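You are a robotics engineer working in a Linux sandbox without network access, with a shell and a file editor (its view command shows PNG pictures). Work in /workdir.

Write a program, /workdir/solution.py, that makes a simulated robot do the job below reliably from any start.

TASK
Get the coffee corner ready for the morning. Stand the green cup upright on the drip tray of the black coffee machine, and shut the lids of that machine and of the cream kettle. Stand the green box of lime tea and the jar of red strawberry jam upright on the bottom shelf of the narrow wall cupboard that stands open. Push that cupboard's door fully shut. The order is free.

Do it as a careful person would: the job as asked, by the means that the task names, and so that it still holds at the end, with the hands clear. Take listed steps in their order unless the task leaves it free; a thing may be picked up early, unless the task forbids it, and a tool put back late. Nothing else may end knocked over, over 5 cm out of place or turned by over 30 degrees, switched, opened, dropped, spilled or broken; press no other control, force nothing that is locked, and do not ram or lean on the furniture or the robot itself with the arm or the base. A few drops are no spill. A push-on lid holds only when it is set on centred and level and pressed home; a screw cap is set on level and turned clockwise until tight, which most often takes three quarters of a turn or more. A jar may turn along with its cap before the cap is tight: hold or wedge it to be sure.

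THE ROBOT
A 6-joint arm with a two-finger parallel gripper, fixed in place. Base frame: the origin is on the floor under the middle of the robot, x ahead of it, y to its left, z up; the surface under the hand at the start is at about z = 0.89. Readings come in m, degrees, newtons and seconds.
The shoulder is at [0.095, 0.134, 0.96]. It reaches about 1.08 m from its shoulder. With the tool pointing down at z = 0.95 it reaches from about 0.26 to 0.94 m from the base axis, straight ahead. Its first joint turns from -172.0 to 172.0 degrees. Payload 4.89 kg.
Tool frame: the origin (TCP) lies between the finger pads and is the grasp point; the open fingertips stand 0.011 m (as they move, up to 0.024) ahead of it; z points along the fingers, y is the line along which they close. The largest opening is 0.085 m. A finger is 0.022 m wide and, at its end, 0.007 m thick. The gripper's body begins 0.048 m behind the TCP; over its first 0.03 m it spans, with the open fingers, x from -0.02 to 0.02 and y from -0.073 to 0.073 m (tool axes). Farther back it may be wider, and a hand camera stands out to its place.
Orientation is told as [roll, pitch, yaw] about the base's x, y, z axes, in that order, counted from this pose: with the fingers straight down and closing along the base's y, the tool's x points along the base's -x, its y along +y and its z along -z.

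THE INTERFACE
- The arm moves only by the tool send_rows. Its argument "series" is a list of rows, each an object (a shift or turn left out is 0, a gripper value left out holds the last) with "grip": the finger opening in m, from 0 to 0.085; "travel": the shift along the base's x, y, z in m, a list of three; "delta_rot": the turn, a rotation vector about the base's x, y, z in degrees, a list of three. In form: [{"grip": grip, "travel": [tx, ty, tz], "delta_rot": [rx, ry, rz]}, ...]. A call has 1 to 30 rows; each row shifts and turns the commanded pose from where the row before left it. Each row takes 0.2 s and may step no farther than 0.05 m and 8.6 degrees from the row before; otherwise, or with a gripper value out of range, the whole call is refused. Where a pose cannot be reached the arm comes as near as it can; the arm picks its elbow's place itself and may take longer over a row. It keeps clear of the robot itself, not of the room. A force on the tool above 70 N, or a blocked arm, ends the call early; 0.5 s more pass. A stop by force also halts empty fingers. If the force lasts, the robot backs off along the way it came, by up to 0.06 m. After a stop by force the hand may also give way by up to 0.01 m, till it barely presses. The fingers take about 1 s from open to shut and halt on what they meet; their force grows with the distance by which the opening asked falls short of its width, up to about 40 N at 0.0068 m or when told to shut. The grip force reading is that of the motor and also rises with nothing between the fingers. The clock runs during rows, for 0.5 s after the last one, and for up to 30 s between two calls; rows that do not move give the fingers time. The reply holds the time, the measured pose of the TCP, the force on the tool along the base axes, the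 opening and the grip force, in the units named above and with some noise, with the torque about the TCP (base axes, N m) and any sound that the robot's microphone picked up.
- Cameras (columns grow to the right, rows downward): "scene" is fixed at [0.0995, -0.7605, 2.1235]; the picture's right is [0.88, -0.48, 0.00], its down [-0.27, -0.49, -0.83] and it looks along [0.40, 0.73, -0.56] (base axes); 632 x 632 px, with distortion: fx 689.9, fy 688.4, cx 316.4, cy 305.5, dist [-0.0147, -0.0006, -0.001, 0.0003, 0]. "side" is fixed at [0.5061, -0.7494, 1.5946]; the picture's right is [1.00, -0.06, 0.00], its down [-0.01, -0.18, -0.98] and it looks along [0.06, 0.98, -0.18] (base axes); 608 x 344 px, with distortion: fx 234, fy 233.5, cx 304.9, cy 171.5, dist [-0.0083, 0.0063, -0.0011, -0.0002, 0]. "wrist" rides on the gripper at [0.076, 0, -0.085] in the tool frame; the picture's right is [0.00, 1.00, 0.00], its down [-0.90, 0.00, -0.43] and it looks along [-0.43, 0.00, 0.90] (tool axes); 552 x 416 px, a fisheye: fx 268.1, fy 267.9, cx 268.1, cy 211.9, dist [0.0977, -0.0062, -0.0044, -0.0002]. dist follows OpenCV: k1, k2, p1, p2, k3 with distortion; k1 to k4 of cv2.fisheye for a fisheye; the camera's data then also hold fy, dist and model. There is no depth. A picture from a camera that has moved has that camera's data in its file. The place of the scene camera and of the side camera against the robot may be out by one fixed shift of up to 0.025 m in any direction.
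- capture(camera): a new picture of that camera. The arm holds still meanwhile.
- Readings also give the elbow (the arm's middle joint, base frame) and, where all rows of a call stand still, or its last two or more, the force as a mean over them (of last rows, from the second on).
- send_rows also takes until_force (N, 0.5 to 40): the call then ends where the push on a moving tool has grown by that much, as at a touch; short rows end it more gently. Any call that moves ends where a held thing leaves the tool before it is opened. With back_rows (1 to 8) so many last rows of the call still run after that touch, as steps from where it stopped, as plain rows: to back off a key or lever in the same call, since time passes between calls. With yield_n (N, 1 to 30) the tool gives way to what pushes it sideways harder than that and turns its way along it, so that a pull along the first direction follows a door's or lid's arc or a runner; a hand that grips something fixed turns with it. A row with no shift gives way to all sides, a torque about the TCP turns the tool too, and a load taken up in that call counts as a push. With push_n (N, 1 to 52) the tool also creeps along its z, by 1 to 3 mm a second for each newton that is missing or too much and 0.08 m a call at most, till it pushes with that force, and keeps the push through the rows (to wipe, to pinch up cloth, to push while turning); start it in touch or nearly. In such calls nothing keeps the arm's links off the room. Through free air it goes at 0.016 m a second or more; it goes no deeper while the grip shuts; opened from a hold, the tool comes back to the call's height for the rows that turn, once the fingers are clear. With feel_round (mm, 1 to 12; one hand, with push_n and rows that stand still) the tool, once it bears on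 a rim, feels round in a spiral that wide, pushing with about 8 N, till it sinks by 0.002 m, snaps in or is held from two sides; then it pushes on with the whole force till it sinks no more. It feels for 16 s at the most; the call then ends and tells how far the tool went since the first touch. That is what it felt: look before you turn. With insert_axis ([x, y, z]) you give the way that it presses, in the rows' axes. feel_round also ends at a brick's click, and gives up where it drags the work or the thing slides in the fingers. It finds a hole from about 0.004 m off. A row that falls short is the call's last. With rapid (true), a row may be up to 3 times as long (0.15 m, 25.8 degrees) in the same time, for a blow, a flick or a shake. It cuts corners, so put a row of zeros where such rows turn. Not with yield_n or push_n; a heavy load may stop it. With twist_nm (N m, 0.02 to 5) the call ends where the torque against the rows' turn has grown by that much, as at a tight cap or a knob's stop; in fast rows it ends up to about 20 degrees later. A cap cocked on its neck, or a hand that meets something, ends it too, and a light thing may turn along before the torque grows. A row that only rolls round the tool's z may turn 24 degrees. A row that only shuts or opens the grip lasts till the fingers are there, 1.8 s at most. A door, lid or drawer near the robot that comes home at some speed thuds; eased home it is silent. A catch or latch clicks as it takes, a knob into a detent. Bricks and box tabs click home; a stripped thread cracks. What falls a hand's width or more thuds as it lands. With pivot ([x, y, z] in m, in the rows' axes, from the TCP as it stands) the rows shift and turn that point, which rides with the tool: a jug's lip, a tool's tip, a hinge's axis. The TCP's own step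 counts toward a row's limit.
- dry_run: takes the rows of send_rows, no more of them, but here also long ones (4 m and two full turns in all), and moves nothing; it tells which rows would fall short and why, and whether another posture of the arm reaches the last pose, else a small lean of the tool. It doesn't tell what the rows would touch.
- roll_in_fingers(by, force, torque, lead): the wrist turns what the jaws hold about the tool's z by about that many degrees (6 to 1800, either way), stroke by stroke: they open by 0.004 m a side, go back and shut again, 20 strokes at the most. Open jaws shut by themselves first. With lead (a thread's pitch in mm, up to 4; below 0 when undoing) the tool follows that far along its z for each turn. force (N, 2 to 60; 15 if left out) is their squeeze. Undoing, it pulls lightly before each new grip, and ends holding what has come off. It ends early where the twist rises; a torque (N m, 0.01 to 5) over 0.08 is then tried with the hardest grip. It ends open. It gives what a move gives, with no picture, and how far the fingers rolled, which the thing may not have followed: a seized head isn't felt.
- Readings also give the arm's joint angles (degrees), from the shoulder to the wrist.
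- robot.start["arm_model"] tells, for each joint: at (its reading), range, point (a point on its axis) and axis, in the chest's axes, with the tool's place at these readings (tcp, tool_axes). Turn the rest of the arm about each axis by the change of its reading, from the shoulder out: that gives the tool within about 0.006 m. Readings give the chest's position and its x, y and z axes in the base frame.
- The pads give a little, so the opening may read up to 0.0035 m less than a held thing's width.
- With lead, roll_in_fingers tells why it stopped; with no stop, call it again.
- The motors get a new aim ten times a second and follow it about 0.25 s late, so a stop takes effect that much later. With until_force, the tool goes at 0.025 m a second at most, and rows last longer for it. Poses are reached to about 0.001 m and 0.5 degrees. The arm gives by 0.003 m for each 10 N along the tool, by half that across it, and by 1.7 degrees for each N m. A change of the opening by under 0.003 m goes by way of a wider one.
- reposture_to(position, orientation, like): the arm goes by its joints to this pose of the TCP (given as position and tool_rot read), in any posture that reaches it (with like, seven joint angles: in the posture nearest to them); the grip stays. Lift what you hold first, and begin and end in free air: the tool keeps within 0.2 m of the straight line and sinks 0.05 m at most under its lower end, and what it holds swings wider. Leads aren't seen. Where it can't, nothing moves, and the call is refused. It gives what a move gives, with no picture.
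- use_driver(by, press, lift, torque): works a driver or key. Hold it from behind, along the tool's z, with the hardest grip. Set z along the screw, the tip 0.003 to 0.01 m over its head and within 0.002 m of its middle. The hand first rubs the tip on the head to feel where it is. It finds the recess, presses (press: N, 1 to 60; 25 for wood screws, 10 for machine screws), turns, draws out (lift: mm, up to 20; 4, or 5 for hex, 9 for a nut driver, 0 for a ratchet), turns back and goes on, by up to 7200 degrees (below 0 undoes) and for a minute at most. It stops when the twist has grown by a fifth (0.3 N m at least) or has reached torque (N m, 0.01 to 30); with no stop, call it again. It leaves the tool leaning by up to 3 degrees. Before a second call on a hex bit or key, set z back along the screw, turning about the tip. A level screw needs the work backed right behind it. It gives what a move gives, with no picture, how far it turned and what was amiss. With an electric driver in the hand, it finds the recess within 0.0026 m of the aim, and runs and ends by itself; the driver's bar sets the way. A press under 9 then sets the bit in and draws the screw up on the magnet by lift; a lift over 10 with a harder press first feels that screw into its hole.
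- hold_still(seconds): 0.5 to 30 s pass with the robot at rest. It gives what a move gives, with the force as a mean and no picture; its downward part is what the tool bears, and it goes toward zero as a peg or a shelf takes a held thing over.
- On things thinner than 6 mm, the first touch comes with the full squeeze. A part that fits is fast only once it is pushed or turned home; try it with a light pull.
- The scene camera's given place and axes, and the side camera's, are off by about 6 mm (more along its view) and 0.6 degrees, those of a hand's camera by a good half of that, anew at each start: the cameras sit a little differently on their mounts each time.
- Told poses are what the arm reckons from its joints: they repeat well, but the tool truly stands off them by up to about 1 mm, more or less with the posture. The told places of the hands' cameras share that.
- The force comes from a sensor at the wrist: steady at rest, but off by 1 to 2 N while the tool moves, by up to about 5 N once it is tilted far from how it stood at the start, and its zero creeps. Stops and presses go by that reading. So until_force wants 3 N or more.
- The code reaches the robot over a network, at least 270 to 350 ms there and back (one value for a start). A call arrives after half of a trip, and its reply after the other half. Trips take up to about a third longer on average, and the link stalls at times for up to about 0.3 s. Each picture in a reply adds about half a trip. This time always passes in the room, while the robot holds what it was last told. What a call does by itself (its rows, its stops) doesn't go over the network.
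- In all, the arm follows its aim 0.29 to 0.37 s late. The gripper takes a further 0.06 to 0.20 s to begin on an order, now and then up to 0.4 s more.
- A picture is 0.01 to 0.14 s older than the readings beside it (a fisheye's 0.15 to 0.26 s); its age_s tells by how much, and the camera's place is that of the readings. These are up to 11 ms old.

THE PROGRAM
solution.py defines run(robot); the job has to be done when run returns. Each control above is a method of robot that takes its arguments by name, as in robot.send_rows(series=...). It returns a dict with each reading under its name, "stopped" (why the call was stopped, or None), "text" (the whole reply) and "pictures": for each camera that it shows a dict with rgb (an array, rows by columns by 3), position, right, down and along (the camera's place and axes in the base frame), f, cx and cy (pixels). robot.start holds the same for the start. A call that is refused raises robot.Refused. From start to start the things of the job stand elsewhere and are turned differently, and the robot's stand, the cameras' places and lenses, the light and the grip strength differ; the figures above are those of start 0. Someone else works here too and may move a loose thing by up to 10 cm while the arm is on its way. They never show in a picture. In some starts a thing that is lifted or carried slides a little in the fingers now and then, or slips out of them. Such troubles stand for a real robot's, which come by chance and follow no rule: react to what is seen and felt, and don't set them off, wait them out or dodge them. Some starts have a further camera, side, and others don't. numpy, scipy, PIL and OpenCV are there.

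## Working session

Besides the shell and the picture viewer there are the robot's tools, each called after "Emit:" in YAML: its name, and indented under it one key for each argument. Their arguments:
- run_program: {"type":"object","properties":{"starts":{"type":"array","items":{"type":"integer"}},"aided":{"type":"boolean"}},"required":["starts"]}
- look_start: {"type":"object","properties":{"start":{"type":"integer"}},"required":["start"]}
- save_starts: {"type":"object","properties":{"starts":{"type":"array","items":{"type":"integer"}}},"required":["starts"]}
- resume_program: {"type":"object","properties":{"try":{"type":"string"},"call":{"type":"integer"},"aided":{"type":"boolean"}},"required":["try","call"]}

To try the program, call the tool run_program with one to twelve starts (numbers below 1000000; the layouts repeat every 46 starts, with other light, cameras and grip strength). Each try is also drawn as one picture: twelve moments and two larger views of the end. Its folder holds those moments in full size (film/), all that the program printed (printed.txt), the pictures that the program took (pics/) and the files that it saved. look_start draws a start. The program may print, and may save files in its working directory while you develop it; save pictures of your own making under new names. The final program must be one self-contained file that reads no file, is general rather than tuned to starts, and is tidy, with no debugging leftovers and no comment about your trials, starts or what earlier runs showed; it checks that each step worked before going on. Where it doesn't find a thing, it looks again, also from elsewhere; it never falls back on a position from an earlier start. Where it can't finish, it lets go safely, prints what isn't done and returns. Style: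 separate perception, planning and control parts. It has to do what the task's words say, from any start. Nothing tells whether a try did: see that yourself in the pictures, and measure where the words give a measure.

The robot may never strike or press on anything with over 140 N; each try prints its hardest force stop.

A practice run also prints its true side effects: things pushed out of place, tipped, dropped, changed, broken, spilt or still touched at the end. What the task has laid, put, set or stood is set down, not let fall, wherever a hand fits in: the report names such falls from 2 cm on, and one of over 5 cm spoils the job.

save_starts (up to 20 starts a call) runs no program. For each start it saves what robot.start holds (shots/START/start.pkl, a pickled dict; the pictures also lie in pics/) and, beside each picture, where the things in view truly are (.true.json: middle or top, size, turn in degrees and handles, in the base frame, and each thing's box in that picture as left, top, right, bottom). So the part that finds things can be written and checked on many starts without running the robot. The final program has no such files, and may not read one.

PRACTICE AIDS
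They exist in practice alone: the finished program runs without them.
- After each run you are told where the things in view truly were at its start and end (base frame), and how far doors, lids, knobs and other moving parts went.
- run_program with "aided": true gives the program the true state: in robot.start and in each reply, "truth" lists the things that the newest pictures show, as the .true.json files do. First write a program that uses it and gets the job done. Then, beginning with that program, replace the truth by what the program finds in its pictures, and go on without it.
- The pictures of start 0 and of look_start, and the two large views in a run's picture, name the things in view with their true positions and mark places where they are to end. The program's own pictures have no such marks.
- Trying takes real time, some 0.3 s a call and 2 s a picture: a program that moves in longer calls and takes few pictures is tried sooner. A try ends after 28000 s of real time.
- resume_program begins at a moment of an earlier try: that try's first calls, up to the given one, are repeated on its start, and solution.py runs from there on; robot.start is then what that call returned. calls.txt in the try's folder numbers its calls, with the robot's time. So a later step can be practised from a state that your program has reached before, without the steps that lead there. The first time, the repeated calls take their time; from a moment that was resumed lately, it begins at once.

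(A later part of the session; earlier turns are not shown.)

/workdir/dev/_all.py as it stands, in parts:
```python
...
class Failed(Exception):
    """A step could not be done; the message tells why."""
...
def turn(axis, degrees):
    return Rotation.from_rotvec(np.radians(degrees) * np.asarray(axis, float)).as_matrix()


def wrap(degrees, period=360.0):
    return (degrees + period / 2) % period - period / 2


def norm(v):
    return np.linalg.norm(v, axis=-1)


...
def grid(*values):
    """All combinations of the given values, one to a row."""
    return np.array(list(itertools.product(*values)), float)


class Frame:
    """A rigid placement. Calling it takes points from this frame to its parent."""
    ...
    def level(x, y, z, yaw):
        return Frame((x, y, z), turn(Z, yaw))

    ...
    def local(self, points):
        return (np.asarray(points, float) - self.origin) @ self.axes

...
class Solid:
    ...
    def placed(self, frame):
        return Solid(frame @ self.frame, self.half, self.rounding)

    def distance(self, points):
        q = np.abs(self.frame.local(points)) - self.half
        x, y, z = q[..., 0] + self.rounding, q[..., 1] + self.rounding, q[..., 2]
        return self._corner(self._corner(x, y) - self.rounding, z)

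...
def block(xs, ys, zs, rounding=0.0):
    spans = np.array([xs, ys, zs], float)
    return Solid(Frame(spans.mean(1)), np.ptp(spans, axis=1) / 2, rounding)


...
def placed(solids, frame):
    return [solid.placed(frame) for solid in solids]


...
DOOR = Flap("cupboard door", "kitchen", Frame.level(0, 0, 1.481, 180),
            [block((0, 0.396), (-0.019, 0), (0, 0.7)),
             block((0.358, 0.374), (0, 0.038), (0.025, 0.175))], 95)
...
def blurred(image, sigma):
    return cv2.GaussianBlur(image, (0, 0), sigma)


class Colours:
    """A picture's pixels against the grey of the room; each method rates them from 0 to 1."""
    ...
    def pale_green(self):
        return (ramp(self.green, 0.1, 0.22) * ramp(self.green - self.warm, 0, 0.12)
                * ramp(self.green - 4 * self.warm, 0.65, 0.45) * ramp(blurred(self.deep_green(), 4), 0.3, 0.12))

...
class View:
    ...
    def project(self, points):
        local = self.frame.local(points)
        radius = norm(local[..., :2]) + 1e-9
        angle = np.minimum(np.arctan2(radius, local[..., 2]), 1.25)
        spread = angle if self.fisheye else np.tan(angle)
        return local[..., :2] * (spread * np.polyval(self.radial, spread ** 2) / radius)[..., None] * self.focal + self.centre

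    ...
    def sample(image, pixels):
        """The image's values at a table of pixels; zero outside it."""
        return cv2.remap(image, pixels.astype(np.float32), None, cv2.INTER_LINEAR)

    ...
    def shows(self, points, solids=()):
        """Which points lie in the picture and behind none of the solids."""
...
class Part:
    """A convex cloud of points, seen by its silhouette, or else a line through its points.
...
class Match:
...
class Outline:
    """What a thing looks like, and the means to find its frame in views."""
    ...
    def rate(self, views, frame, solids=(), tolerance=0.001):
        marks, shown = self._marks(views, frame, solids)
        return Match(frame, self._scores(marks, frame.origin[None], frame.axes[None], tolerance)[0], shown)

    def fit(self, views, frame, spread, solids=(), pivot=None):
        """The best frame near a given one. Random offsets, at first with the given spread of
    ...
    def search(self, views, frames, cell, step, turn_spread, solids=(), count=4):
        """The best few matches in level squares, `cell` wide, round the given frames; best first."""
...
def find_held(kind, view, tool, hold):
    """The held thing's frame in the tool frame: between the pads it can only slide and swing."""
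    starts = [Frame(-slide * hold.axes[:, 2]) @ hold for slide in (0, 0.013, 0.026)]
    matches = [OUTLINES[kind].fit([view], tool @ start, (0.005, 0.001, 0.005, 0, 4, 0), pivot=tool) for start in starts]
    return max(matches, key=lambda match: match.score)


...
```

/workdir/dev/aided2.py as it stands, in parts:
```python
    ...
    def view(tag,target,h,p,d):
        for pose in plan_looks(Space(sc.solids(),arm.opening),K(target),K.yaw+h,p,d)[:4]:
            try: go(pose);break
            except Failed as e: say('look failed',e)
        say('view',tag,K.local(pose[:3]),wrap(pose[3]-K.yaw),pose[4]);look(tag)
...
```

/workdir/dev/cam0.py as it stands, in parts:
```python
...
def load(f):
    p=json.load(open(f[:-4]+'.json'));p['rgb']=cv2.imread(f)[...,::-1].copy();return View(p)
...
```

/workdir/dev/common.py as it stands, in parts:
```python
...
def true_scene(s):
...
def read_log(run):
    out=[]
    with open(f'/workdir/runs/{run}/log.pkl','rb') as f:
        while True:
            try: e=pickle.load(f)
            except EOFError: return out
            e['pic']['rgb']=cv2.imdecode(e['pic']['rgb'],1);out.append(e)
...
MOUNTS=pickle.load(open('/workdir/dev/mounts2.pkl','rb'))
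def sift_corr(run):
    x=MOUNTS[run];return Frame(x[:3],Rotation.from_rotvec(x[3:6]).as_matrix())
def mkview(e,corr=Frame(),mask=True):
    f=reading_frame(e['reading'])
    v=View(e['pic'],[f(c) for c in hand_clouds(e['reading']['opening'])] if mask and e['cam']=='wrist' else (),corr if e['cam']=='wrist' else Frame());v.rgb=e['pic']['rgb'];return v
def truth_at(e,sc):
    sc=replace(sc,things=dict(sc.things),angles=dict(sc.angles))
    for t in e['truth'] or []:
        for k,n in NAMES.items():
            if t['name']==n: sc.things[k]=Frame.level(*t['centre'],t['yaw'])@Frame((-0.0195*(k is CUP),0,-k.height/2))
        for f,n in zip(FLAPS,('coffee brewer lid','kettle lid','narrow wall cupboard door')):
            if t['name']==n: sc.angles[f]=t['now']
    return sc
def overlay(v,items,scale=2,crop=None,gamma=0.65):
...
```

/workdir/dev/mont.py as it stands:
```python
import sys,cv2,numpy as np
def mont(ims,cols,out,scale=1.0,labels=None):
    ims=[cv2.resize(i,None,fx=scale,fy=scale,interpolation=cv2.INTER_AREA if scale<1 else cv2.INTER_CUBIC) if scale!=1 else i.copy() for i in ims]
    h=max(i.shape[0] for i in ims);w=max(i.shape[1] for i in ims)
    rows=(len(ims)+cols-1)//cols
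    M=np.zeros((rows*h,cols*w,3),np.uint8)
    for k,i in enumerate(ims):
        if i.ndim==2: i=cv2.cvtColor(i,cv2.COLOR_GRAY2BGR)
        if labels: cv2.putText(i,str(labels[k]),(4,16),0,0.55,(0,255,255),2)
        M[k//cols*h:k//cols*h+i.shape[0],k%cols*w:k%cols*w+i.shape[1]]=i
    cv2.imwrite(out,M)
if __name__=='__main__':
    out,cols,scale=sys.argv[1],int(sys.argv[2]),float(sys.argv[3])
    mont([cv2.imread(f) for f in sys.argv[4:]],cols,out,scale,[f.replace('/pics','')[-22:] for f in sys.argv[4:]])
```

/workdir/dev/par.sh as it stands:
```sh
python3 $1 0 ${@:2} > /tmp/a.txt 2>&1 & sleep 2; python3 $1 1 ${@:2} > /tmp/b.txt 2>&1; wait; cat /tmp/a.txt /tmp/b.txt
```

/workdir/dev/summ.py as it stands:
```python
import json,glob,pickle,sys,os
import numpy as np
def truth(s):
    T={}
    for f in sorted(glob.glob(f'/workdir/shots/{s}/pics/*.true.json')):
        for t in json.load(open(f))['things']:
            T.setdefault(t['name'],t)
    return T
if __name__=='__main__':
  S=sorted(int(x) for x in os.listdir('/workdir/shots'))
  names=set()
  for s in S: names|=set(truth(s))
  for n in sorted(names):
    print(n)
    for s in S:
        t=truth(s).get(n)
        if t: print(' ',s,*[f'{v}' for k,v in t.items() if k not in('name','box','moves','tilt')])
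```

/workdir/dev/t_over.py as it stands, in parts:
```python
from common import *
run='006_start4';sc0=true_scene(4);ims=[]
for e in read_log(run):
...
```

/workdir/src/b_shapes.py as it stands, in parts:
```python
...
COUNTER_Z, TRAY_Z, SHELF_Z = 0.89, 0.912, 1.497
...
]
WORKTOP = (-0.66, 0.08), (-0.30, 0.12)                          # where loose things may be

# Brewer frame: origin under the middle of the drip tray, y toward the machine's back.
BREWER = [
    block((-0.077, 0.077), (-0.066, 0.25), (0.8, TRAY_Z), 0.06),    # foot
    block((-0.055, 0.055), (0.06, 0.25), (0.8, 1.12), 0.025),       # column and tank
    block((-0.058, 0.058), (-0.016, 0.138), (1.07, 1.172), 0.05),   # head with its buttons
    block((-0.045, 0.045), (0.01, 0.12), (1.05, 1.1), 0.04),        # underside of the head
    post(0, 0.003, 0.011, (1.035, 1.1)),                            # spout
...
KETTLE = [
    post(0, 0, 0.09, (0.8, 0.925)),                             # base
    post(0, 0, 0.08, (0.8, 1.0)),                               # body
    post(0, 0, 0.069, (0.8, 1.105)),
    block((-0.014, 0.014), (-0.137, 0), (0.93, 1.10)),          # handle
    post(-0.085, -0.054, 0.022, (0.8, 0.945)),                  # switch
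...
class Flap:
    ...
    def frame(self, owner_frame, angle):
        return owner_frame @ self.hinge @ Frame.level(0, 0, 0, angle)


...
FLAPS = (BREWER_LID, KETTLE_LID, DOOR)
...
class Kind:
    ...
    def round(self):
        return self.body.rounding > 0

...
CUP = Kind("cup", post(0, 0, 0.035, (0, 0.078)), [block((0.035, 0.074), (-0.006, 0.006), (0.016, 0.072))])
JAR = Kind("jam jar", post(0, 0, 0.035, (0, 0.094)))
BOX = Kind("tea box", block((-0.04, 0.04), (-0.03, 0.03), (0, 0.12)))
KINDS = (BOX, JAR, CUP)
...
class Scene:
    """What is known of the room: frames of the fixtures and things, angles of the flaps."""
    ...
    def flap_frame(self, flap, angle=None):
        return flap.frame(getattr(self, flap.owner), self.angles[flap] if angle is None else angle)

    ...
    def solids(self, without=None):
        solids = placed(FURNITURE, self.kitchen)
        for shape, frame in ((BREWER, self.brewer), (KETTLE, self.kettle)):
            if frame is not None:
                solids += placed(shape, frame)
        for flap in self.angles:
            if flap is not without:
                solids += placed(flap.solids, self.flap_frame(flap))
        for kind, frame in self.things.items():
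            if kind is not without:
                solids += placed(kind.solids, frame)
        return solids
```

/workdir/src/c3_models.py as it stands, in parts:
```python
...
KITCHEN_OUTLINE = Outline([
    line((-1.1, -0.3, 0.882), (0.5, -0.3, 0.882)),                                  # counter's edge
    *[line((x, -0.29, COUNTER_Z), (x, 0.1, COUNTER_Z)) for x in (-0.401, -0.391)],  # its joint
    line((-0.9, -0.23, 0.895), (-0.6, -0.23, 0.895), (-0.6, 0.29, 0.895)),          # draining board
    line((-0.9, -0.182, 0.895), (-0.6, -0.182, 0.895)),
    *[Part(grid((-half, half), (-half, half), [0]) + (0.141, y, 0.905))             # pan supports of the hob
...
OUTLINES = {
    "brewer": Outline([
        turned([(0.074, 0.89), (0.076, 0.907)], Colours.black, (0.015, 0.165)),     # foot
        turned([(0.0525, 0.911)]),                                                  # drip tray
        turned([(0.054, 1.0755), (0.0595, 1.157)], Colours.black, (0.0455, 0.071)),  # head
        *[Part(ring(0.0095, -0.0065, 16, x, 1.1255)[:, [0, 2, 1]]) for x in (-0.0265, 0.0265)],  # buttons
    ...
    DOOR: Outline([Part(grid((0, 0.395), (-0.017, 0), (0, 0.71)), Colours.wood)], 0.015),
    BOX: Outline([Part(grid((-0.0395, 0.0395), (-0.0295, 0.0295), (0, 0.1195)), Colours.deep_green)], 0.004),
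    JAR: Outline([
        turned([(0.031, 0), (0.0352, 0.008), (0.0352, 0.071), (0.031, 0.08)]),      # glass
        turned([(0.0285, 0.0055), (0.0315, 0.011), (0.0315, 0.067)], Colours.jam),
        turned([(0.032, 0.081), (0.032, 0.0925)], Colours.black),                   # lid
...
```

```bash
cd /workdir; python3 - <<'E'
s=open('src/c3_models.py').read()
s=s.replace("    BOX: Outline([Part(grid((-0.0395, 0.0395), (-0.0295, 0.0295), (0, 0.1195)), Colours.deep_green)], 0.004),","""    BOX: Outline([
        Part(grid((-0.039, 0.039), (-0.0297, 0.0297), (-0.001, 0.119)), Colours.deep_green),
        Part(grid((-0.039, 0.039), (-0.0297, 0.0297), [0.119])),                    # top
    ], 0.004),""")
open('src/c3_models.py','w').write(s)
s=open('src/b_shapes.py').read()
s=s.replace("# where loose things may be\n","# where loose things may be\nBACK_STRIP = (-0.55, 0.0), (-0.05, 0.2)                         # where appliances may be\n")
open('src/b_shapes.py','w').write(s)
E
cat > src/c4_locate.py <<'E'


# ---- Finding things ------------------------------------------------------------------

LEAST_SCORE = {"kitchen": 0.25, "brewer": 0.2, "kettle": 0.2, BOX: 0.33, JAR: 0.23, CUP: 0.25}


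def level_frames(base, xs, ys, z, yaws):
    return [base @ Frame.level(x, y, z, yaw) for x, y, yaw in grid(xs, ys, yaws)]


def cell_middles(area, cell):
    return [np.arange(low + cell / 2, high + cell / 2, cell) for low, high in area]


def find_kitchen(views):
    frames = [Frame.level(0, 0, 0, yaw) @ Frame((0.55, 0.6, 0)) for yaw in range(-100, 50, 3)]
    return KITCHEN_OUTLINE.search(views, frames, 0.5, 0.03, 2, count=5)[0]


def find_appliance(kitchen, name, views):
    frames = level_frames(kitchen, *cell_middles(BACK_STRIP, 0.14), 0, range(-40, 41, 20))
    return OUTLINES[name].search(views, frames, 0.14, 0.014, 8)[0]


def refine(outline, views, frame, turn_step):
    """The best match within a few centimetres and a few steps of turn."""
    frames = level_frames(frame, [0], [0], 0, turn_step * np.arange(-3, 4))
    return outline.search(views, frames, 0.1, 0.007, turn_step / 2, count=3)[0]


def find_angle(scene, flap, views):
    """How far the flap stands open, or None where the views don't tell."""
    angles = np.arange(0, flap.widest + 1)
    scores = [OUTLINES[flap].rate(views, scene.flap_frame(flap, angle), tolerance=0.003).score for angle in angles]
    return angles[np.argmax(scores)], max(scores)


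E
cat > dev/t_app.py <<'E'
from common import *
def er(m,f): return f'{(f.local(m.frame.origin)[:2]*1000).round()} {wrap(m.frame.yaw-f.yaw):.1f}d {m.score:.2f}'
for s in range(34)[int(sys.argv[1])::2]:
    st=pickle.load(open(f'shots/{s}/start.pkl','rb'));T=true_scene(s);t=time.time()
    V=[mkview(dict(pic=p,cam=c,reading=st)) for c,p in st['pictures'].items()]
    k=refine(KITCHEN_OUTLINE,V[1:2],find_kitchen(V).frame,1.2)
    b,c=[find_appliance(k.frame,n,V) for n in('brewer','kettle')];sc=Scene(k.frame,b.frame,c.frame)
    print(s,er(k,T.kitchen),'|',er(b,T.brewer),'|',er(c,T.kettle),'|',*['%d/%.2f'%find_angle(sc,f,V) for f in FLAPS],round(time.time()-t),flush=True)
    run=f'006_start{s}'
    if run in MOUNTS:
        W=[mkview(e,sift_corr(run)) for e in read_log(run) if e['tag'][:6]=='survey'];t=time.time()
        k=refine(KITCHEN_OUTLINE,W,k.frame,1.2)
        b,c=[find_appliance(k.frame,n,W[:3]) for n in('brewer','kettle')];sc=Scene(k.frame,b.frame,c.frame)
        print('   W',er(k,T.kitchen),'|',er(b,T.brewer),'|',er(c,T.kettle),'|',*['%d/%.2f'%find_angle(sc,f,W) for f in FLAPS],round(time.time()-t),flush=True)
E
bash dev/par.sh dev/t_app.py
```

```text
0 [5. 0.] -0.5d 0.41 | [-17.  -3.] -11.1d 0.19 | [ -8. -15.] 0.6d 0.21 | 72/0.29 35/0.34 89/0.13 13
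2 [ 1. -5.] -0.4d 0.41 | [ 2. -3.] -0.5d 0.26 | [-170. -130.] -2.3d 0.13 | 78/0.15 7/0.12 93/0.15 8
4 [3. 0.] -0.0d 0.48 | [0. 2.] -0.2d 0.28 | [-1. -6.] -0.1d 0.31 | 71/0.41 74/0.43 88/0.18 8
   W [-0.  0.] 0.1d 0.44 | [-0. -0.] -0.2d 0.37 | [-0. -1.] 0.1d 0.31 | 76/0.84 74/0.68 90/0.60 6
6 [3. 3.] -0.1d 0.48 | [ 2. -0.] -0.5d 0.18 | [-16.  -0.] 7.1d 0.20 | 78/0.22 46/0.27 93/0.25 14
8 [  1. -14.] -0.4d 0.59 | [ 6. -7.] 0.4d 0.24 | [-187.  -67.] -34.8d 0.10 | 0/0.23 62/0.34 89/0.34 9
   W [ 1. -1.] -0.0d 0.44 | [2. 0.] -0.2d 0.36 | [ 2. -1.] -0.1d 0.31 | 76/0.86 75/0.68 90/0.63 6
10 [-0. -4.] 0.1d 0.49 | [-21.  28.] 0.2d 0.22 | [-18.  23.] 6.8d 0.16 | 80/0.36 66/0.24 90/0.30 11
   W [-1. -0.] 0.0d 0.44 | [0. 1.] -0.2d 0.37 | [-0. -1.] -0.0d 0.32 | 75/0.84 75/0.69 90/0.56 5
12 [-2. -5.] 0.0d 0.45 | [-1. -5.] 0.5d 0.17 | [13. 14.] 0.4d 0.25 | 74/0.14 71/0.64 92/0.26 8
14 [3. 7.] 0.1d 0.56 | [1. 2.] -1.2d 0.25 | [3. 2.] -0.3d 0.27 | 80/0.39 26/0.06 90/0.39 6
16 [ 0. -5.] -0.3d 0.47 | [2. 1.] -0.1d 0.25 | [  1. -15.] -0.6d 0.23 | 62/0.39 73/0.24 88/0.20 8
18 [-3. -7.] -0.1d 0.62 | [-1. -5.] 0.2d 0.33 | [2. 2.] 2.3d 0.20 | 80/0.48 9/0.26 91/0.30 10
   W [-1. -0.] 0.0d 0.38 | [0. 1.] 0.0d 0.37 | [-1.  0.] -0.1d 0.30 | 75/0.87 75/0.66 89/0.77 5
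20 [-6.  0.] 0.1d 0.48 | [-4.  3.] 0.1d 0.35 | [0. 3.] 57.4d 0.29 | 80/0.26 6/0.43 91/0.25 7
22 [6. 1.] -0.2d 0.47 | [-26.  13.] 0.4d 0.18 | [-32.   5.] 18.6d 0.19 | 72/0.30 4/0.29 89/0.23 10
   W [-0.  2.] -0.3d 0.41 | [ 0. -1.] -0.1d 0.38 | [ 0. -1.] 0.0d 0.30 | 77/0.80 73/0.67 90/0.58 5
24 [ 0. -1.] -0.0d 0.58 | [-16.  14.] 4.4d 0.20 | [-183. -122.] 41.0d 0.11 | 75/0.24 68/0.11 82/0.21 10
26 [-0. -8.] -0.1d 0.54 | [ 1. -5.] -0.6d 0.25 | [ -3. -18.] -0.2d 0.27 | 77/0.12 65/0.26 52/0.18 7
28 [ 5. -0.] -0.1d 0.55 | [ 5. -2.] -0.7d 0.32 | [7. 2.] -1.2d 0.30 | 75/0.66 72/0.39 89/0.29 10
30 [-1. -1.] -0.0d 0.57 | [ 12. -13.] 4.9d 0.22 | [ 12. -21.] 45.6d 0.20 | 80/0.32 11/0.31 93/0.22 11
   W [-0. -0.] -0.0d 0.41 | [ 0. -1.] -0.1d 0.37 | [-0. -2.] 0.1d 0.30 | 76/0.78 74/0.65 90/0.54 5
32 [-6.  1.] 0.1d 0.53 | [-5. 12.] -0.4d 0.32 | [-4. -7.] 0.6d 0.33 | 77/0.72 40/0.27 91/0.48 7
1 [9. 2.] -0.0d 0.51 | [-11.  26.] -1.2d 0.22 | [6. 0.] -0.2d 0.24 | 70/0.39 64/0.15 88/0.17 13
3 [-4.  4.] 0.1d 0.53 | [-9. 14.] -14.5d 0.25 | [-0. 14.] 8.2d 0.20 | 71/0.33 9/0.33 87/0.34 11
5 [5. 8.] -0.1d 0.54 | [13. 24.] 0.1d 0.33 | [14. 22.] -0.4d 0.28 | 75/0.75 69/0.59 90/0.21 9
   W [-0. -0.] 0.0d 0.46 | [ 0. -0.] -0.1d 0.36 | [-0. -1.] 0.1d 0.32 | 76/0.84 75/0.68 90/0.51 6
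7 [-3. -3.] -0.0d 0.47 | [-4.  1.] 0.0d 0.30 | [-179. -129.] 35.2d 0.10 | 80/0.18 41/0.10 91/0.39 14
   W [-1. -1.] -0.0d 0.37 | [ 0. -0.] -0.1d 0.37 | [-0. -1.] -0.0d 0.31 | 76/0.80 74/0.68 90/0.89 6
9 [ 6. -6.] -0.4d 0.45 | [6. 2.] -0.5d 0.27 | [13.  4.] -3.8d 0.18 | 76/0.55 4/0.33 75/0.56 9
11 [-3. -6.] -0.1d 0.57 | [-1. -1.] 0.1d 0.33 | [-180. -126.] -3.3d 0.15 | 78/0.42 45/0.16 91/0.20 9
13 [-4. -4.] 0.2d 0.45 | [-4. -1.] -8.2d 0.25 | [ 7. 26.] -1.0d 0.22 | 80/0.28 0/0.32 95/0.23 7
   W [-0. -1.] -0.0d 0.36 | [-0. -1.] -0.1d 0.37 | [-1. -2.] 0.0d 0.30 | 76/0.78 74/0.68 90/0.76 5
15 [5. 2.] -0.1d 0.46 | [24.  4.] 1.8d 0.26 | [-176. -125.] -18.0d 0.14 | 77/0.55 7/0.13 92/0.23 7
   W [ 0. -1.] 0.2d 0.32 | [ 0. -2.] 0.0d 0.35 | [-0. -1.] 0.0d 0.27 | 77/0.72 73/0.66 89/0.83 5
17 [ 5. -3.] -0.3d 0.45 | [ 4. -6.] -2.3d 0.26 | [-175. -131.] -19.7d 0.13 | 80/0.25 3/0.16 23/0.11 7
19 [ 8. -5.] -0.5d 0.49 | [ 6. -4.] -2.5d 0.20 | [ 5. -7.] -0.7d 0.26 | 39/0.27 61/0.15 20/0.11 7
   W [-0.  0.] 0.1d 0.34 | [1. 0.] -0.1d 0.35 | [ 0. -0.] -0.0d 0.32 | 76/0.80 74/0.67 90/0.80 5
21 [-6. -5.] 0.5d 0.43 | [-5. -1.] 0.4d 0.24 | [-1. -0.] -0.2d 0.24 | 73/0.44 82/0.23 91/0.44 7
23 [-7.  6.] 0.1d 0.49 | [ -5. -14.] -2.7d 0.36 | [-4. -8.] -0.1d 0.29 | 69/0.71 77/0.45 90/0.39 7
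   W [-1.  0.] 0.1d 0.37 | [-1.  0.] -0.3d 0.36 | [-1. -1.] -0.0d 0.33 | 75/0.86 75/0.72 89/0.94 5
25 [1. 0.] 0.2d 0.52 | [2. 6.] 0.1d 0.23 | [11.  8.] -3.7d 0.23 | 79/0.37 50/0.32 93/0.29 10
27 [-2.  2.] 0.1d 0.53 | [-2.  2.] 0.3d 0.25 | [-196. -132.] 0.3d 0.13 | 80/0.14 14/0.03 89/0.32 7
29 [1. 2.] 0.1d 0.50 | [0. 3.] -0.4d 0.22 | [-10.  25.] 8.2d 0.23 | 80/0.21 67/0.23 90/0.24 10
31 [-1. -9.] -0.7d 0.60 | [ 1. 10.] -1.7d 0.27 | [-13.  34.] 0.6d 0.20 | 74/0.46 72/0.44 89/0.21 10
33 [-2. -5.] 0.2d 0.50 | [-1. -5.] -0.3d 0.25 | [ 6. 19.] 0.1d 0.27 | 14/0.08 51/0.35 91/0.12 7
```

```bash
cd /workdir; python3 - <<'E'
s=open('src/b_shapes.py').read()
s=s.replace("BACK_STRIP =","SHELF = (-0.36, -0.04), (0.04, 0.2)\nBACK_STRIP =")
s=s.replace("# where appliances may be\n","""# where appliances may be
UNSURVEYED = [                                                  # kept clear of until it has been looked at
    block(*WORKTOP, (0.8, 1.02)),
    block((-0.6, 0.03), (-0.03, 0.3), (0.8, 1.19)),
    block((-0.6, 0.03), (0.06, 0.3), (0.8, 1.37)),
    block((-0.03, 0.04), (-0.4, 0), (1.48, 2.2)),
]
""")
s=s.replace('''        for shape, frame in ((BREWER, self.brewer), (KETTLE, self.kettle)):
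            if frame is not None:
                solids += placed(shape, frame)
''','''        if self.brewer and self.kettle:
            solids += placed(BREWER, self.brewer) + placed(KETTLE, self.kettle)
        else:
            solids += placed(UNSURVEYED, self.kitchen)
''')
open('src/b_shapes.py','w').write(s)
E
cat > src/c4_locate.py <<'E'


# ---- Finding the fixtures ------------------------------------------------------------

def level_frames(base, xs, ys, yaws):
    return [base @ Frame.level(x, y, 0, yaw) for x, y, yaw in grid(xs, ys, yaws)]


def cell_middles(area, cell):
    return [np.arange(low + cell / 2, high + cell / 3, cell) for low, high in area]


def sure_frame(match, least_score, name):
    if match.score < least_score:
        raise Failed(f"the {name} was not found")
    return match.frame


def find_kitchen_roughly(views):
    frames = [Frame.level(0, 0, 0, yaw) @ Frame((0.55, 0.6, 0)) for yaw in range(-100, 50, 3)]
    return [match.frame for match in KITCHEN_OUTLINE.search(views, frames, 0.5, 0.03, 2, count=5)]


def find_kitchen(views, guesses):
    """The kitchen's frame, within a few centimetres and degrees of one of the guesses."""
    frames = [frame for guess in guesses for frame in level_frames(guess, [0], [0], np.linspace(-3.6, 3.6, 7))]
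    return sure_frame(KITCHEN_OUTLINE.search(views, frames, 0.12, 0.007, 0.6)[0], 0.25, "kitchen")


def find_appliance(kitchen, name, views):
    frames = level_frames(kitchen, *cell_middles(BACK_STRIP, 0.14), range(-40, 41, 20))
    return sure_frame(OUTLINES[name].search(views, frames, 0.14, 0.014, 8)[0], 0.2, name)


def find_angle(scene, flap, views):
    angles = np.arange(0, flap.widest + 1)
    matches = [OUTLINES[flap].rate(views, scene.flap_frame(flap, angle), tolerance=0.002) for angle in angles]
    best = np.argmax([match.score for match in matches])
    sure_frame(matches[best], 0.15, flap.name)
    return angles[best]


def find_fixtures(kitchen, views):
    kitchen = find_kitchen(views, [kitchen])
    scene = Scene(kitchen, find_appliance(kitchen, "brewer", views), find_appliance(kitchen, "kettle", views))
    return replace(scene, angles={flap: find_angle(scene, flap, views) for flap in FLAPS})


# ---- Finding the loose things --------------------------------------------------------

CELL = 0.08
LEAST_SCORE = {BOX: 0.33, JAR: 0.23, CUP: 0.25}


def resting_places(scene):
    """Middles of the cells that cover the worktop, the bottom shelf and the drip tray."""
    cells = [grid(*cell_middles(area, CELL), [z]) for area, z in ((WORKTOP, COUNTER_Z), (SHELF, SHELF_Z))]
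    return np.vstack([scene.kitchen(np.vstack(cells)), scene.brewer((0, 0, TRAY_Z))])


def standing_postures(kind):
    return level_frames(Frame(), [0], [0], [0] if kind.round else range(0, 180, 15))


def lying_postures(kind):
    """Frames of the thing on its side, with its middle over the origin."""
    rolls = [(0, kind.body.half[0])] + [(90, kind.body.half[1])] * (not kind.round)
    return [Frame.level(0, 0, z, yaw) @ Frame((-kind.height / 2, 0, 0), turn(Y, 90) @ turn(Z, roll))
            for roll, z in rolls for yaw in range(0, 360 if kind.round else 180, 15)]


def best_match(scene, kind, view, places, postures):
    """The best match in these postures round these places that shows well and lies in nothing else."""
    solids = scene.solids(without=kind)
    frames = [Frame(place) @ posture for place in places for posture in postures]
    matches = OUTLINES[kind].search([view], frames, CELL, 0.008, 6 if len(postures) > 1 else 0, solids)
    for match in matches:
        middle = match.frame(kind.body.frame.origin)
        if match.shown > 0.4 and min(solid.distance(middle) for solid in replace(scene, things={}).solids()) > 0.022:
            return match
    return Match(None, 0, 0)


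def with_handle(view, frame, last):
    """The cup's frame turned so that its handle is where green shows beside the body, or else behind it."""
    body = cv2.convexHull(view.project(frame(OUTLINES[CUP].parts[0].points * (1.1, 1.1, 1))).astype(np.int32))
    evidence = cv2.fillConvexPoly((view.colours.pale_green() - 0.3) * view.mask, body, 0)
    bow = np.radians(np.linspace(-100, 100, 24))
    bow = np.c_[0.046 + 0.023 * np.cos(bow), 0 * bow, 0.044 + 0.023 * np.sin(bow)]
    frames = level_frames(frame, [0], [0], range(0, 360, 4))
    ratings = view.sample(blurred(evidence, 1.5), view.project([option(bow) for option in frames])).mean(1)
    if last:
        ratings += [0.03 * option.axes[:, 0] @ last.axes[:, 0] for option in frames]
    return frames[np.argmax(ratings)]


def nearest_twin(frame, last):
    """Of the box's frames that have the same outline, the one most like its last."""
    twins = [frame] + [frame @ Frame(BOX.height * Z, turn(X, 180))] * int(frame.tilt > 45)
    twins += [twin @ Frame.level(0, 0, 0, 180) for twin in twins]
    return min(twins, key=lambda twin: norm(twin.origin - last.origin) - 0.001 * twin.axes[:, 0] @ last.axes[:, 0])


def find_thing(scene, kind, view, reach=np.inf):
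    """The frame of a thing that rests within reach of its last known place, or None."""
    last, places = scene.things.get(kind), resting_places(scene)
    places = places[view.shows(places + 0.02 * Z) | view.shows(places + kind.height * Z)]
    if last:
        places = np.vstack([places[norm(places - last.origin) < reach], last.origin])
    match = best_match(scene, kind, view, places, standing_postures(kind))
    DBG[:] = [match.score]
    if match.score < 1.6 * LEAST_SCORE[kind]:
        lying = best_match(scene, kind, view, places, lying_postures(kind))
        DBG.append(lying.score)
        match = lying if lying.score > 1.2 * max(match.score, LEAST_SCORE[kind]) else match
    DBG.append(match)
    if match.score < LEAST_SCORE[kind]:
        return None
    if kind is CUP:
        return with_handle(view, match.frame, last)
    return nearest_twin(match.frame, last) if kind is BOX and last else match.frame
DBG=[]

def find_held(kind, view, tool, hold):
    """The held thing's frame in the tool frame: between the pads it can only slide and swing."""
    starts = [Frame(-slide * hold.axes[:, 2]) @ hold for slide in (0, 0.013, 0.026)]
    matches = [OUTLINES[kind].fit([view], tool @ start, (0.005, 0.001, 0.005, 0, 4, 0), pivot=tool) for start in starts]
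    return max(matches, key=lambda match: match.score)


E
cat > dev/t_wide.py <<'E'
from common import *
R={k:dict(true=[],false=[],lying=[]) for k in KINDS}
for run in ['006_start23','006_start30','006_start19','006_start4','006_start22','006_start15'][int(sys.argv[1])::2]:
    sc=true_scene(int(run[9:]));seen=set()
    for e in read_log(run):
        if e['cam']!='wrist':continue
        sc=truth_at(e,sc)
        if e['tag'] in seen or e['tag'].split()[0] not in('survey0','survey1','survey2','pre','placed','end1'): continue
        seen.add(e['tag']);v=mkview(e,sift_corr(run))
        for k in KINDS:
            f=sc.things[k];s2=replace(sc,things={a:b for a,b in sc.things.items() if a is not k})
            find_thing(s2,k,v);m=DBG[-1];sh=OUTLINES[k].rate([v],f,s2.solids()).shown
            ok=m.frame and norm(m.frame.origin-f.origin)<0.02 and m.frame.tilt<5
            R[k]['true' if ok else 'false'].append(round(float(m.score),2))
            if len(DBG)>2:R[k]['lying'].append(round(float(DBG[1]),2))
            if (not ok and (m.score>LEAST_SCORE[k] or sh>0.6)) or (ok and m.score<LEAST_SCORE[k]*1.15): print(run,e['tag'],k.name,'ok' if ok else 'WRONG',np.round(DBG[:-1],2),'shown %.2f/%.2f'%(sh,m.shown),m.frame and sc.kitchen.local(m.frame.origin),sc.kitchen.local(f.origin),flush=True)
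for k in KINDS: print(k.name,'true',sorted(R[k]['true'])[:10],'false',sorted(R[k]['false'])[-8:],'lying',sorted(R[k]['lying'])[-8:])
E
time bash dev/par.sh dev/t_wide.py
cat > dev/t_a.py <<'E'
from common import *
for s in (4,23,30):
    run=f'006_start{s}';sc=true_scene(s)
    for e in read_log(run):
        sc=truth_at(e,sc)
        if e['cam']=='wrist' and e['tag'][:3] in('aft','doo','end'):
            v=mkview(e,sift_corr(run));o=[]
            for f in FLAPS:
                ms=[OUTLINES[f].rate([v],sc.flap_frame(f,a),tolerance=0.002) for a in range(f.widest+1)];x=np.array([m.score for m in ms]);i=x.argmax()
                o.append(f'{sc.angles[f]}: {i} {x[i]:.2f}/{ms[i].shown:.1f} alt {x[abs(np.arange(len(x))-i)>6].max():.2f}')
            print(s,e['tag'][:12],' | '.join(o))
E
python3 dev/t_a.py
```

```text
006_start23 pre jam jar jam jar WRONG [0.59] shown 1.00/0.55 [-0.666  0.016  0.89 ] [-0.193 -0.213  0.89 ]
006_start23 pre jam jar cup WRONG [0.7] shown 1.00/0.81 [-0.652 -0.002  0.89 ] [-0.538 -0.098  0.89 ]
006_start23 placed jam jar cup WRONG [0.23 0.37] shown 0.00/1.00 [-0.219  0.207  1.532] [-0.538 -0.098  0.89 ]
006_start23 placed tea box cup WRONG [0.09 0.5 ] shown 0.00/0.70 [-0.079  0.145  1.532] [-0.538 -0.098  0.89 ]
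006_start23 pre cup jam jar WRONG [0.25 0.49] shown 0.00/0.48 [-0.615 -0.132  0.925] [-0.145  0.091  1.497]
006_start23 end1 jam jar WRONG [0.46] shown 0.00/0.86 [-0.301  0.023  0.912] [-0.145  0.091  1.497]
006_start19 survey0 jam jar WRONG [0.32 0.41] shown 1.00/0.59 [-0.108 -0.203  0.925] [-0.269 -0.113  0.89 ]
006_start19 survey2 cup WRONG [0.49] shown 0.00/0.42 [-0.056 -0.234  0.89 ] [-0.439 -0.152  0.89 ]
006_start19 placed tea box tea box WRONG [0.34 0.58] shown 1.00/1.00 [-0.058  0.092  1.537] [-0.146  0.096  1.497]
006_start19 pre jam jar tea box WRONG [0.35 0.55] shown 0.00/0.46 [-0.316 -0.353  0.92 ] [-0.146  0.096  1.497]
006_start19 placed jam jar tea box WRONG [0.23 0.41] shown 0.70/1.00 [-0.114  0.086  1.527] [-0.146  0.096  1.497]
006_start19 placed jam jar cup WRONG [0.   0.41] shown 0.00/0.76 [-0.135  0.168  1.532] [-0.439 -0.152  0.89 ]
006_start19 pre cup jam jar WRONG [0.23 0.16] shown 0.00/0.85 [-0.442 -0.146  0.89 ] [-0.27   0.091  1.497]
006_start22 survey2 cup WRONG [0.34 0.  ] shown 0.00/0.60 [-0.032 -0.28   0.89 ] [-0.563 -0.22   0.89 ]
006_start22 pre tea box cup WRONG [0.12 0.3 ] shown 0.00/1.00 [-0.39   0.036  0.947] [-0.563 -0.22   0.89 ]
006_start22 placed jam jar cup WRONG [0.23 0.47] shown 0.00/0.66 [-0.295  0.158  1.532] [-0.563 -0.22   0.89 ]
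006_start22 pre cup jam jar WRONG [0.28 0.3 ] shown 0.00/0.70 [-0.561 -0.221  0.89 ] [-0.27   0.091  1.497]
tea box true [0.5, 0.52, 0.53, 0.54, 0.56, 0.57, 0.59, 0.61, 0.63, 0.67] false [0.23, 0.24, 0.24, 0.27, 0.29, 0.41, 0.55, 0.58] lying [0.27, 0.29, 0.33, 0.34, 0.41, 0.41, 0.55, 0.58]
jam jar true [0.32, 0.36, 0.37, 0.37, 0.39, 0.41, 0.44, 0.46, 0.47, 0.49] false [0.16, 0.18, 0.23, 0.28, 0.41, 0.46, 0.49, 0.59] lying [0.17, 0.24, 0.25, 0.3, 0.31, 0.32, 0.41, 0.49]
cup true [0.34, 0.4, 0.41, 0.44, 0.45, 0.46, 0.54, 0.57, 0.58] false [0.3, 0.34, 0.37, 0.41, 0.47, 0.49, 0.5, 0.7] lying [0.24, 0.27, 0.3, 0.34, 0.37, 0.41, 0.47, 0.5]
006_start30 pre jam jar cup WRONG [0.26 0.46] shown 0.62/1.00 [-0.592 -0.175  0.925] [-0.499 -0.19   0.89 ]
006_start30 placed cup jam jar WRONG [0.15 0.35] shown 0.00/0.64 [-0.345  0.055  0.947] [-0.175  0.091  1.497]
006_start30 pre tea box cup WRONG [0.33 0.22] shown 0.00/0.66 [-0.098 -0.162  0.89 ] [-0.302  0.023  0.912]
006_start30 placed tea box cup WRONG [0.26 0.  ] shown 0.00/0.65 [-0.093 -0.191  0.89 ] [-0.302  0.023  0.912]
006_start30 end1 jam jar WRONG [0.38] shown 0.00/0.90 [-0.301  0.021  0.912] [-0.175  0.091  1.497]
006_start4 survey0 jam jar WRONG [0.4] shown 1.00/0.80 [-0.398 -0.227  0.89 ] [-0.062 -0.219  0.89 ]
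006_start4 survey2 cup WRONG [0.34 0.32] shown 0.00/0.63 [-0.042 -0.222  0.89 ] [-0.397 -0.226  0.89 ]
006_start4 pre jam jar cup WRONG [0.   0.33] shown 0.00/0.41 [-0.031 -0.163  0.925] [-0.397 -0.226  0.89 ]
006_start4 placed jam jar cup WRONG [0.2  0.57] shown 0.00/0.64 [-0.077  0.141  1.532] [-0.397 -0.226  0.89 ]
006_start4 pre cup jam jar WRONG [0.2 0.3] shown 0.00/0.96 [-0.371 -0.22   0.925] [-0.145  0.09   1.497]
006_start4 pre tea box cup WRONG [0.29 0.  ] shown 0.00/0.65 [-0.118 -0.114  0.89 ] [-0.302  0.023  0.912]
006_start4 placed tea box cup WRONG [0.35 0.24] shown 0.00/0.61 [-0.135 -0.131  0.89 ] [-0.302  0.023  0.912]
006_start4 end1 jam jar WRONG [0.41] shown 0.00/0.91 [-0.301  0.021  0.912] [-0.145  0.09   1.497]
006_start15 survey2 cup WRONG [0.35 0.  ] shown 0.00/0.60 [ 0.008 -0.236  0.89 ] [-0.387 -0.124  0.89 ]
006_start15 placed tea box cup WRONG [0.08 0.35] shown 0.00/1.00 [-0.015  0.12   1.532] [-0.387 -0.124  0.89 ]
006_start15 pre cup tea box WRONG [0.5  0.35] shown 0.00/0.65 [ 0.107 -0.297  0.89 ] [-0.145  0.094  1.497]
006_start15 pre cup jam jar WRONG [0.3  0.19] shown 0.00/0.68 [-0.383 -0.124  0.89 ] [-0.296  0.09   1.497]
tea box true [0.47, 0.48, 0.51, 0.52, 0.53, 0.55, 0.56, 0.59, 0.6, 0.61] false [0.21, 0.24, 0.25, 0.25, 0.26, 0.28, 0.3, 0.5] lying [0.34, 0.35, 0.36, 0.37, 0.39, 0.43, 0.47, 0.48]
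jam jar true [0.33, 0.34, 0.36, 0.37, 0.4, 0.42, 0.44, 0.45, 0.55, 0.59] false [0.21, 0.21, 0.3, 0.3, 0.35, 0.38, 0.4, 0.41] lying [0.19, 0.19, 0.19, 0.22, 0.23, 0.3, 0.31, 0.35]
cup true [0.31, 0.37, 0.38, 0.46, 0.46, 0.47, 0.53, 0.54, 0.59, 0.65] false [0.33, 0.33, 0.34, 0.35, 0.35, 0.35, 0.46, 0.57] lying [0.24, 0.24, 0.28, 0.32, 0.33, 0.35, 0.46, 0.57]
4 after coffee -0.0: 0 0.39/1.0 alt 0.16 | 75.0: 75 0.74/1.0 alt 0.49 | 90.0: 0 0.00/0.0 alt 0.00
4 after kettle -0.0: 0 0.74/0.2 alt 0.40 | -0.0: 0 0.75/1.0 alt 0.38 | 90.0: 0 0.00/0.0 alt 0.00
4 after cupboa -0.0: 0 0.00/0.0 alt 0.00 | -0.0: 0 0.00/0.0 alt 0.00 | 22.4: 20 0.31/0.9 alt 0.28
4 door -0.0: 0 0.00/0.0 alt 0.00 | -0.0: 0 0.00/0.0 alt 0.00 | 22.4: 21 0.45/0.9 alt 0.22
4 after cupboa -0.0: 0 0.00/0.0 alt 0.00 | -0.0: 0 0.00/0.0 alt 0.00 | -0.0: 0 0.34/0.8 alt 0.32
4 door -0.0: 0 0.00/0.0 alt 0.00 | -0.0: 0 0.00/0.0 alt 0.00 | -0.0: 0 0.34/0.9 alt 0.19
4 end1 -0.0: 0 0.57/1.0 alt 0.11 | -0.0: 0 0.48/1.0 alt 0.14 | -0.0: 0 0.00/0.0 alt 0.00
4 end2 -0.0: 0 0.50/1.0 alt 0.16 | -0.0: 52 0.04/1.0 alt 0.03 | -0.0: 0 0.65/0.1 alt 0.32
23 after coffee -0.0: 0 0.41/1.0 alt 0.15 | 75.0: 74 0.76/1.0 alt 0.56 | 90.0: 0 0.00/0.0 alt 0.00
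23 after kettle -0.0: 0 0.65/0.2 alt 0.38 | -0.0: 1 0.74/1.0 alt 0.38 | 90.0: 0 0.00/0.0 alt 0.00
23 after cupboa -0.0: 0 0.00/0.0 alt 0.00 | -0.0: 0 0.00/0.0 alt 0.00 | 22.1: 32 0.26/0.7 alt 0.26
23 door -0.0: 0 0.00/0.0 alt 0.00 | -0.0: 0 0.00/0.0 alt 0.00 | 22.1: 19 0.26/0.8 alt 0.26
23 after cupboa -0.0: 0 0.00/0.0 alt 0.00 | -0.0: 0 0.00/0.0 alt 0.00 | -0.0: 0 0.50/0.6 alt 0.36
23 door -0.0: 0 0.00/0.0 alt 0.00 | -0.0: 0 0.00/0.0 alt 0.00 | -0.0: 0 0.50/0.6 alt 0.35
23 end1 -0.0: 0 0.56/1.0 alt 0.14 | -0.0: 0 0.55/1.0 alt 0.17 | -0.0: 0 0.00/0.0 alt 0.00
23 end2 -0.0: 0 0.53/1.0 alt 0.19 | -0.0: 38 0.06/1.0 alt 0.03 | -0.0: 95 0.01/0.0 alt 0.01
30 after coffee -0.0: 0 0.38/1.0 alt 0.19 | 75.0: 76 0.69/1.0 alt 0.47 | 90.0: 0 0.00/0.0 alt 0.00
30 after kettle -0.0: 0 0.73/0.2 alt 0.40 | -0.0: 0 0.70/1.0 alt 0.34 | 90.0: 0 0.00/0.0 alt 0.00
30 after cupboa -0.0: 0 0.00/0.0 alt 0.00 | -0.0: 0 0.00/0.0 alt 0.00 | 22.4: 31 0.23/0.7 alt 0.22
30 door -0.0: 54 0.00/0.1 alt 0.00 | -0.0: 0 0.00/0.0 alt 0.00 | 22.4: 22 0.25/0.9 alt 0.16
30 after cupboa -0.0: 0 0.00/0.0 alt 0.00 | -0.0: 0 0.00/0.0 alt 0.00 | -0.0: 29 0.28/0.5 alt 0.21
30 door -0.0: 61 0.00/0.1 alt 0.00 | -0.0: 0 0.00/0.0 alt 0.00 | -0.0: 0 0.19/0.9 alt 0.18
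30 end1 -0.0: 0 0.56/1.0 alt 0.12 | -0.0: 0 0.43/1.0 alt 0.14 | -0.0: 0 0.00/0.0 alt 0.00
30 end2 -0.0: 0 0.45/1.0 alt 0.13 | -0.0: 53 0.04/1.0 alt 0.03 | -0.0: 0 0.69/0.1 alt 0.21
real	6m24.260s
user	11m36.537s
sys	0m0.450s
```

```bash
cd /workdir; cat > dev/t_a.py <<'E'
from common import *
ims=[]
for s in (30,23):
    run=f'006_start{s}';sc=true_scene(s)
    for e in read_log(run):
        sc=truth_at(e,sc)
        if e['cam']=='wrist':
            v=mkview(e,sift_corr(run));g=np.log(blurred(v.rgb.astype(np.float32),.8)[99,99]+4)-v.colours.logs[99,99];print(e['tag'][:7],'%.2f %.2f |'%(g[0]-g[2],2*g[1]-g[0]-g[2]),end=' ')
        if e['tag'] in('door','survey3'):
            ims.append(overlay(v,[(OUTLINES[DOOR],sc.flap_frame(DOOR))],1.15,gamma=1))
    print()
mont(ims,3,'view/m.png')
E
python3 dev/t_a.py
```

```text
start -0.07 0.05 | survey0 -0.06 0.05 | survey1 -0.12 0.02 | survey2 -0.10 0.03 | survey3 -0.03 0.04 | pre jam -0.08 0.03 | gripped -0.08 0.05 | lifted  -0.06 0.04 | held ja -0.06 0.04 | hover j 0.06 -0.00 | placed  -0.06 0.05 | over -0.07 0.05 | pre cup -0.08 0.05 | gripped -0.10 0.04 | lifted  -0.08 0.04 | lost cu -0.07 0.09 | lost2 c -0.07 0.05 | over -0.07 0.05 | pre cup -0.08 0.06 | gripped -0.09 0.05 | lifted  -0.08 0.05 | held cu -0.09 0.06 | hover c -0.08 0.07 | placed  -0.09 0.04 | over -0.08 0.04 | pre tea -0.07 0.04 | gripped -0.06 0.05 | lifted  -0.07 0.05 | held te -0.06 0.05 | hover t -0.06 0.05 | placed  -0.06 0.04 | over -0.08 0.04 | pre tea -0.07 0.04 | gripped -0.06 0.04 | lifted  -0.06 0.04 | held te -0.03 0.05 | hover t 0.08 0.06 | placed  -0.05 0.03 | flap0 c -0.13 0.02 | after c -0.12 0.02 | flap0 k -0.11 0.02 | after k -0.12 0.02 | flap0 c -0.03 0.01 | after c 0.01 0.05 | door -0.00 0.04 | flap0 c 0.04 0.05 | after c 0.01 0.08 | door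 0.01 0.06 | end1 -0.13 0.02 | end2 -0.11 0.02 | 
start 0.09 -0.02 | survey0 0.03 0.00 | survey1 -0.02 -0.02 | survey2 -0.01 -0.03 | survey3 -0.01 -0.03 | pre jam 0.01 -0.01 | gripped 0.02 0.01 | lifted  0.02 0.01 | lost ja -0.02 -0.02 | lost2 j -0.01 -0.02 | over 0.04 0.00 | pre jam 0.02 0.00 | over 0.03 0.00 | pre jam 0.02 -0.00 | gripped 0.02 -0.00 | lifted  0.01 0.00 | held ja 0.01 -0.01 | hover j 0.10 -0.03 | placed  0.02 -0.01 | over 0.03 0.01 | pre tea 0.02 0.02 | gripped 0.02 0.03 | lifted  0.02 0.01 | held te 0.00 -0.01 | hover t 0.15 0.02 | placed  0.00 -0.01 | over 0.03 0.00 | pre cup 0.02 -0.00 | gripped 0.02 -0.00 | lifted  0.02 -0.00 | held cu 0.01 0.02 | hover c 0.03 0.02 | placed  0.01 0.00 | flap0 c -0.03 -0.03 | after c -0.02 -0.03 | flap0 k -0.01 -0.02 | after k -0.01 -0.02 | flap0 c 0.07 -0.01 | after c 0.07 -0.01 | door 0.07 -0.01 | flap0 c 0.05 -0.00 | after c 0.04 0.00 | door 0.04 0.00 | end1 -0.02 -0.02 | end2 -0.01 -0.02 | 
```

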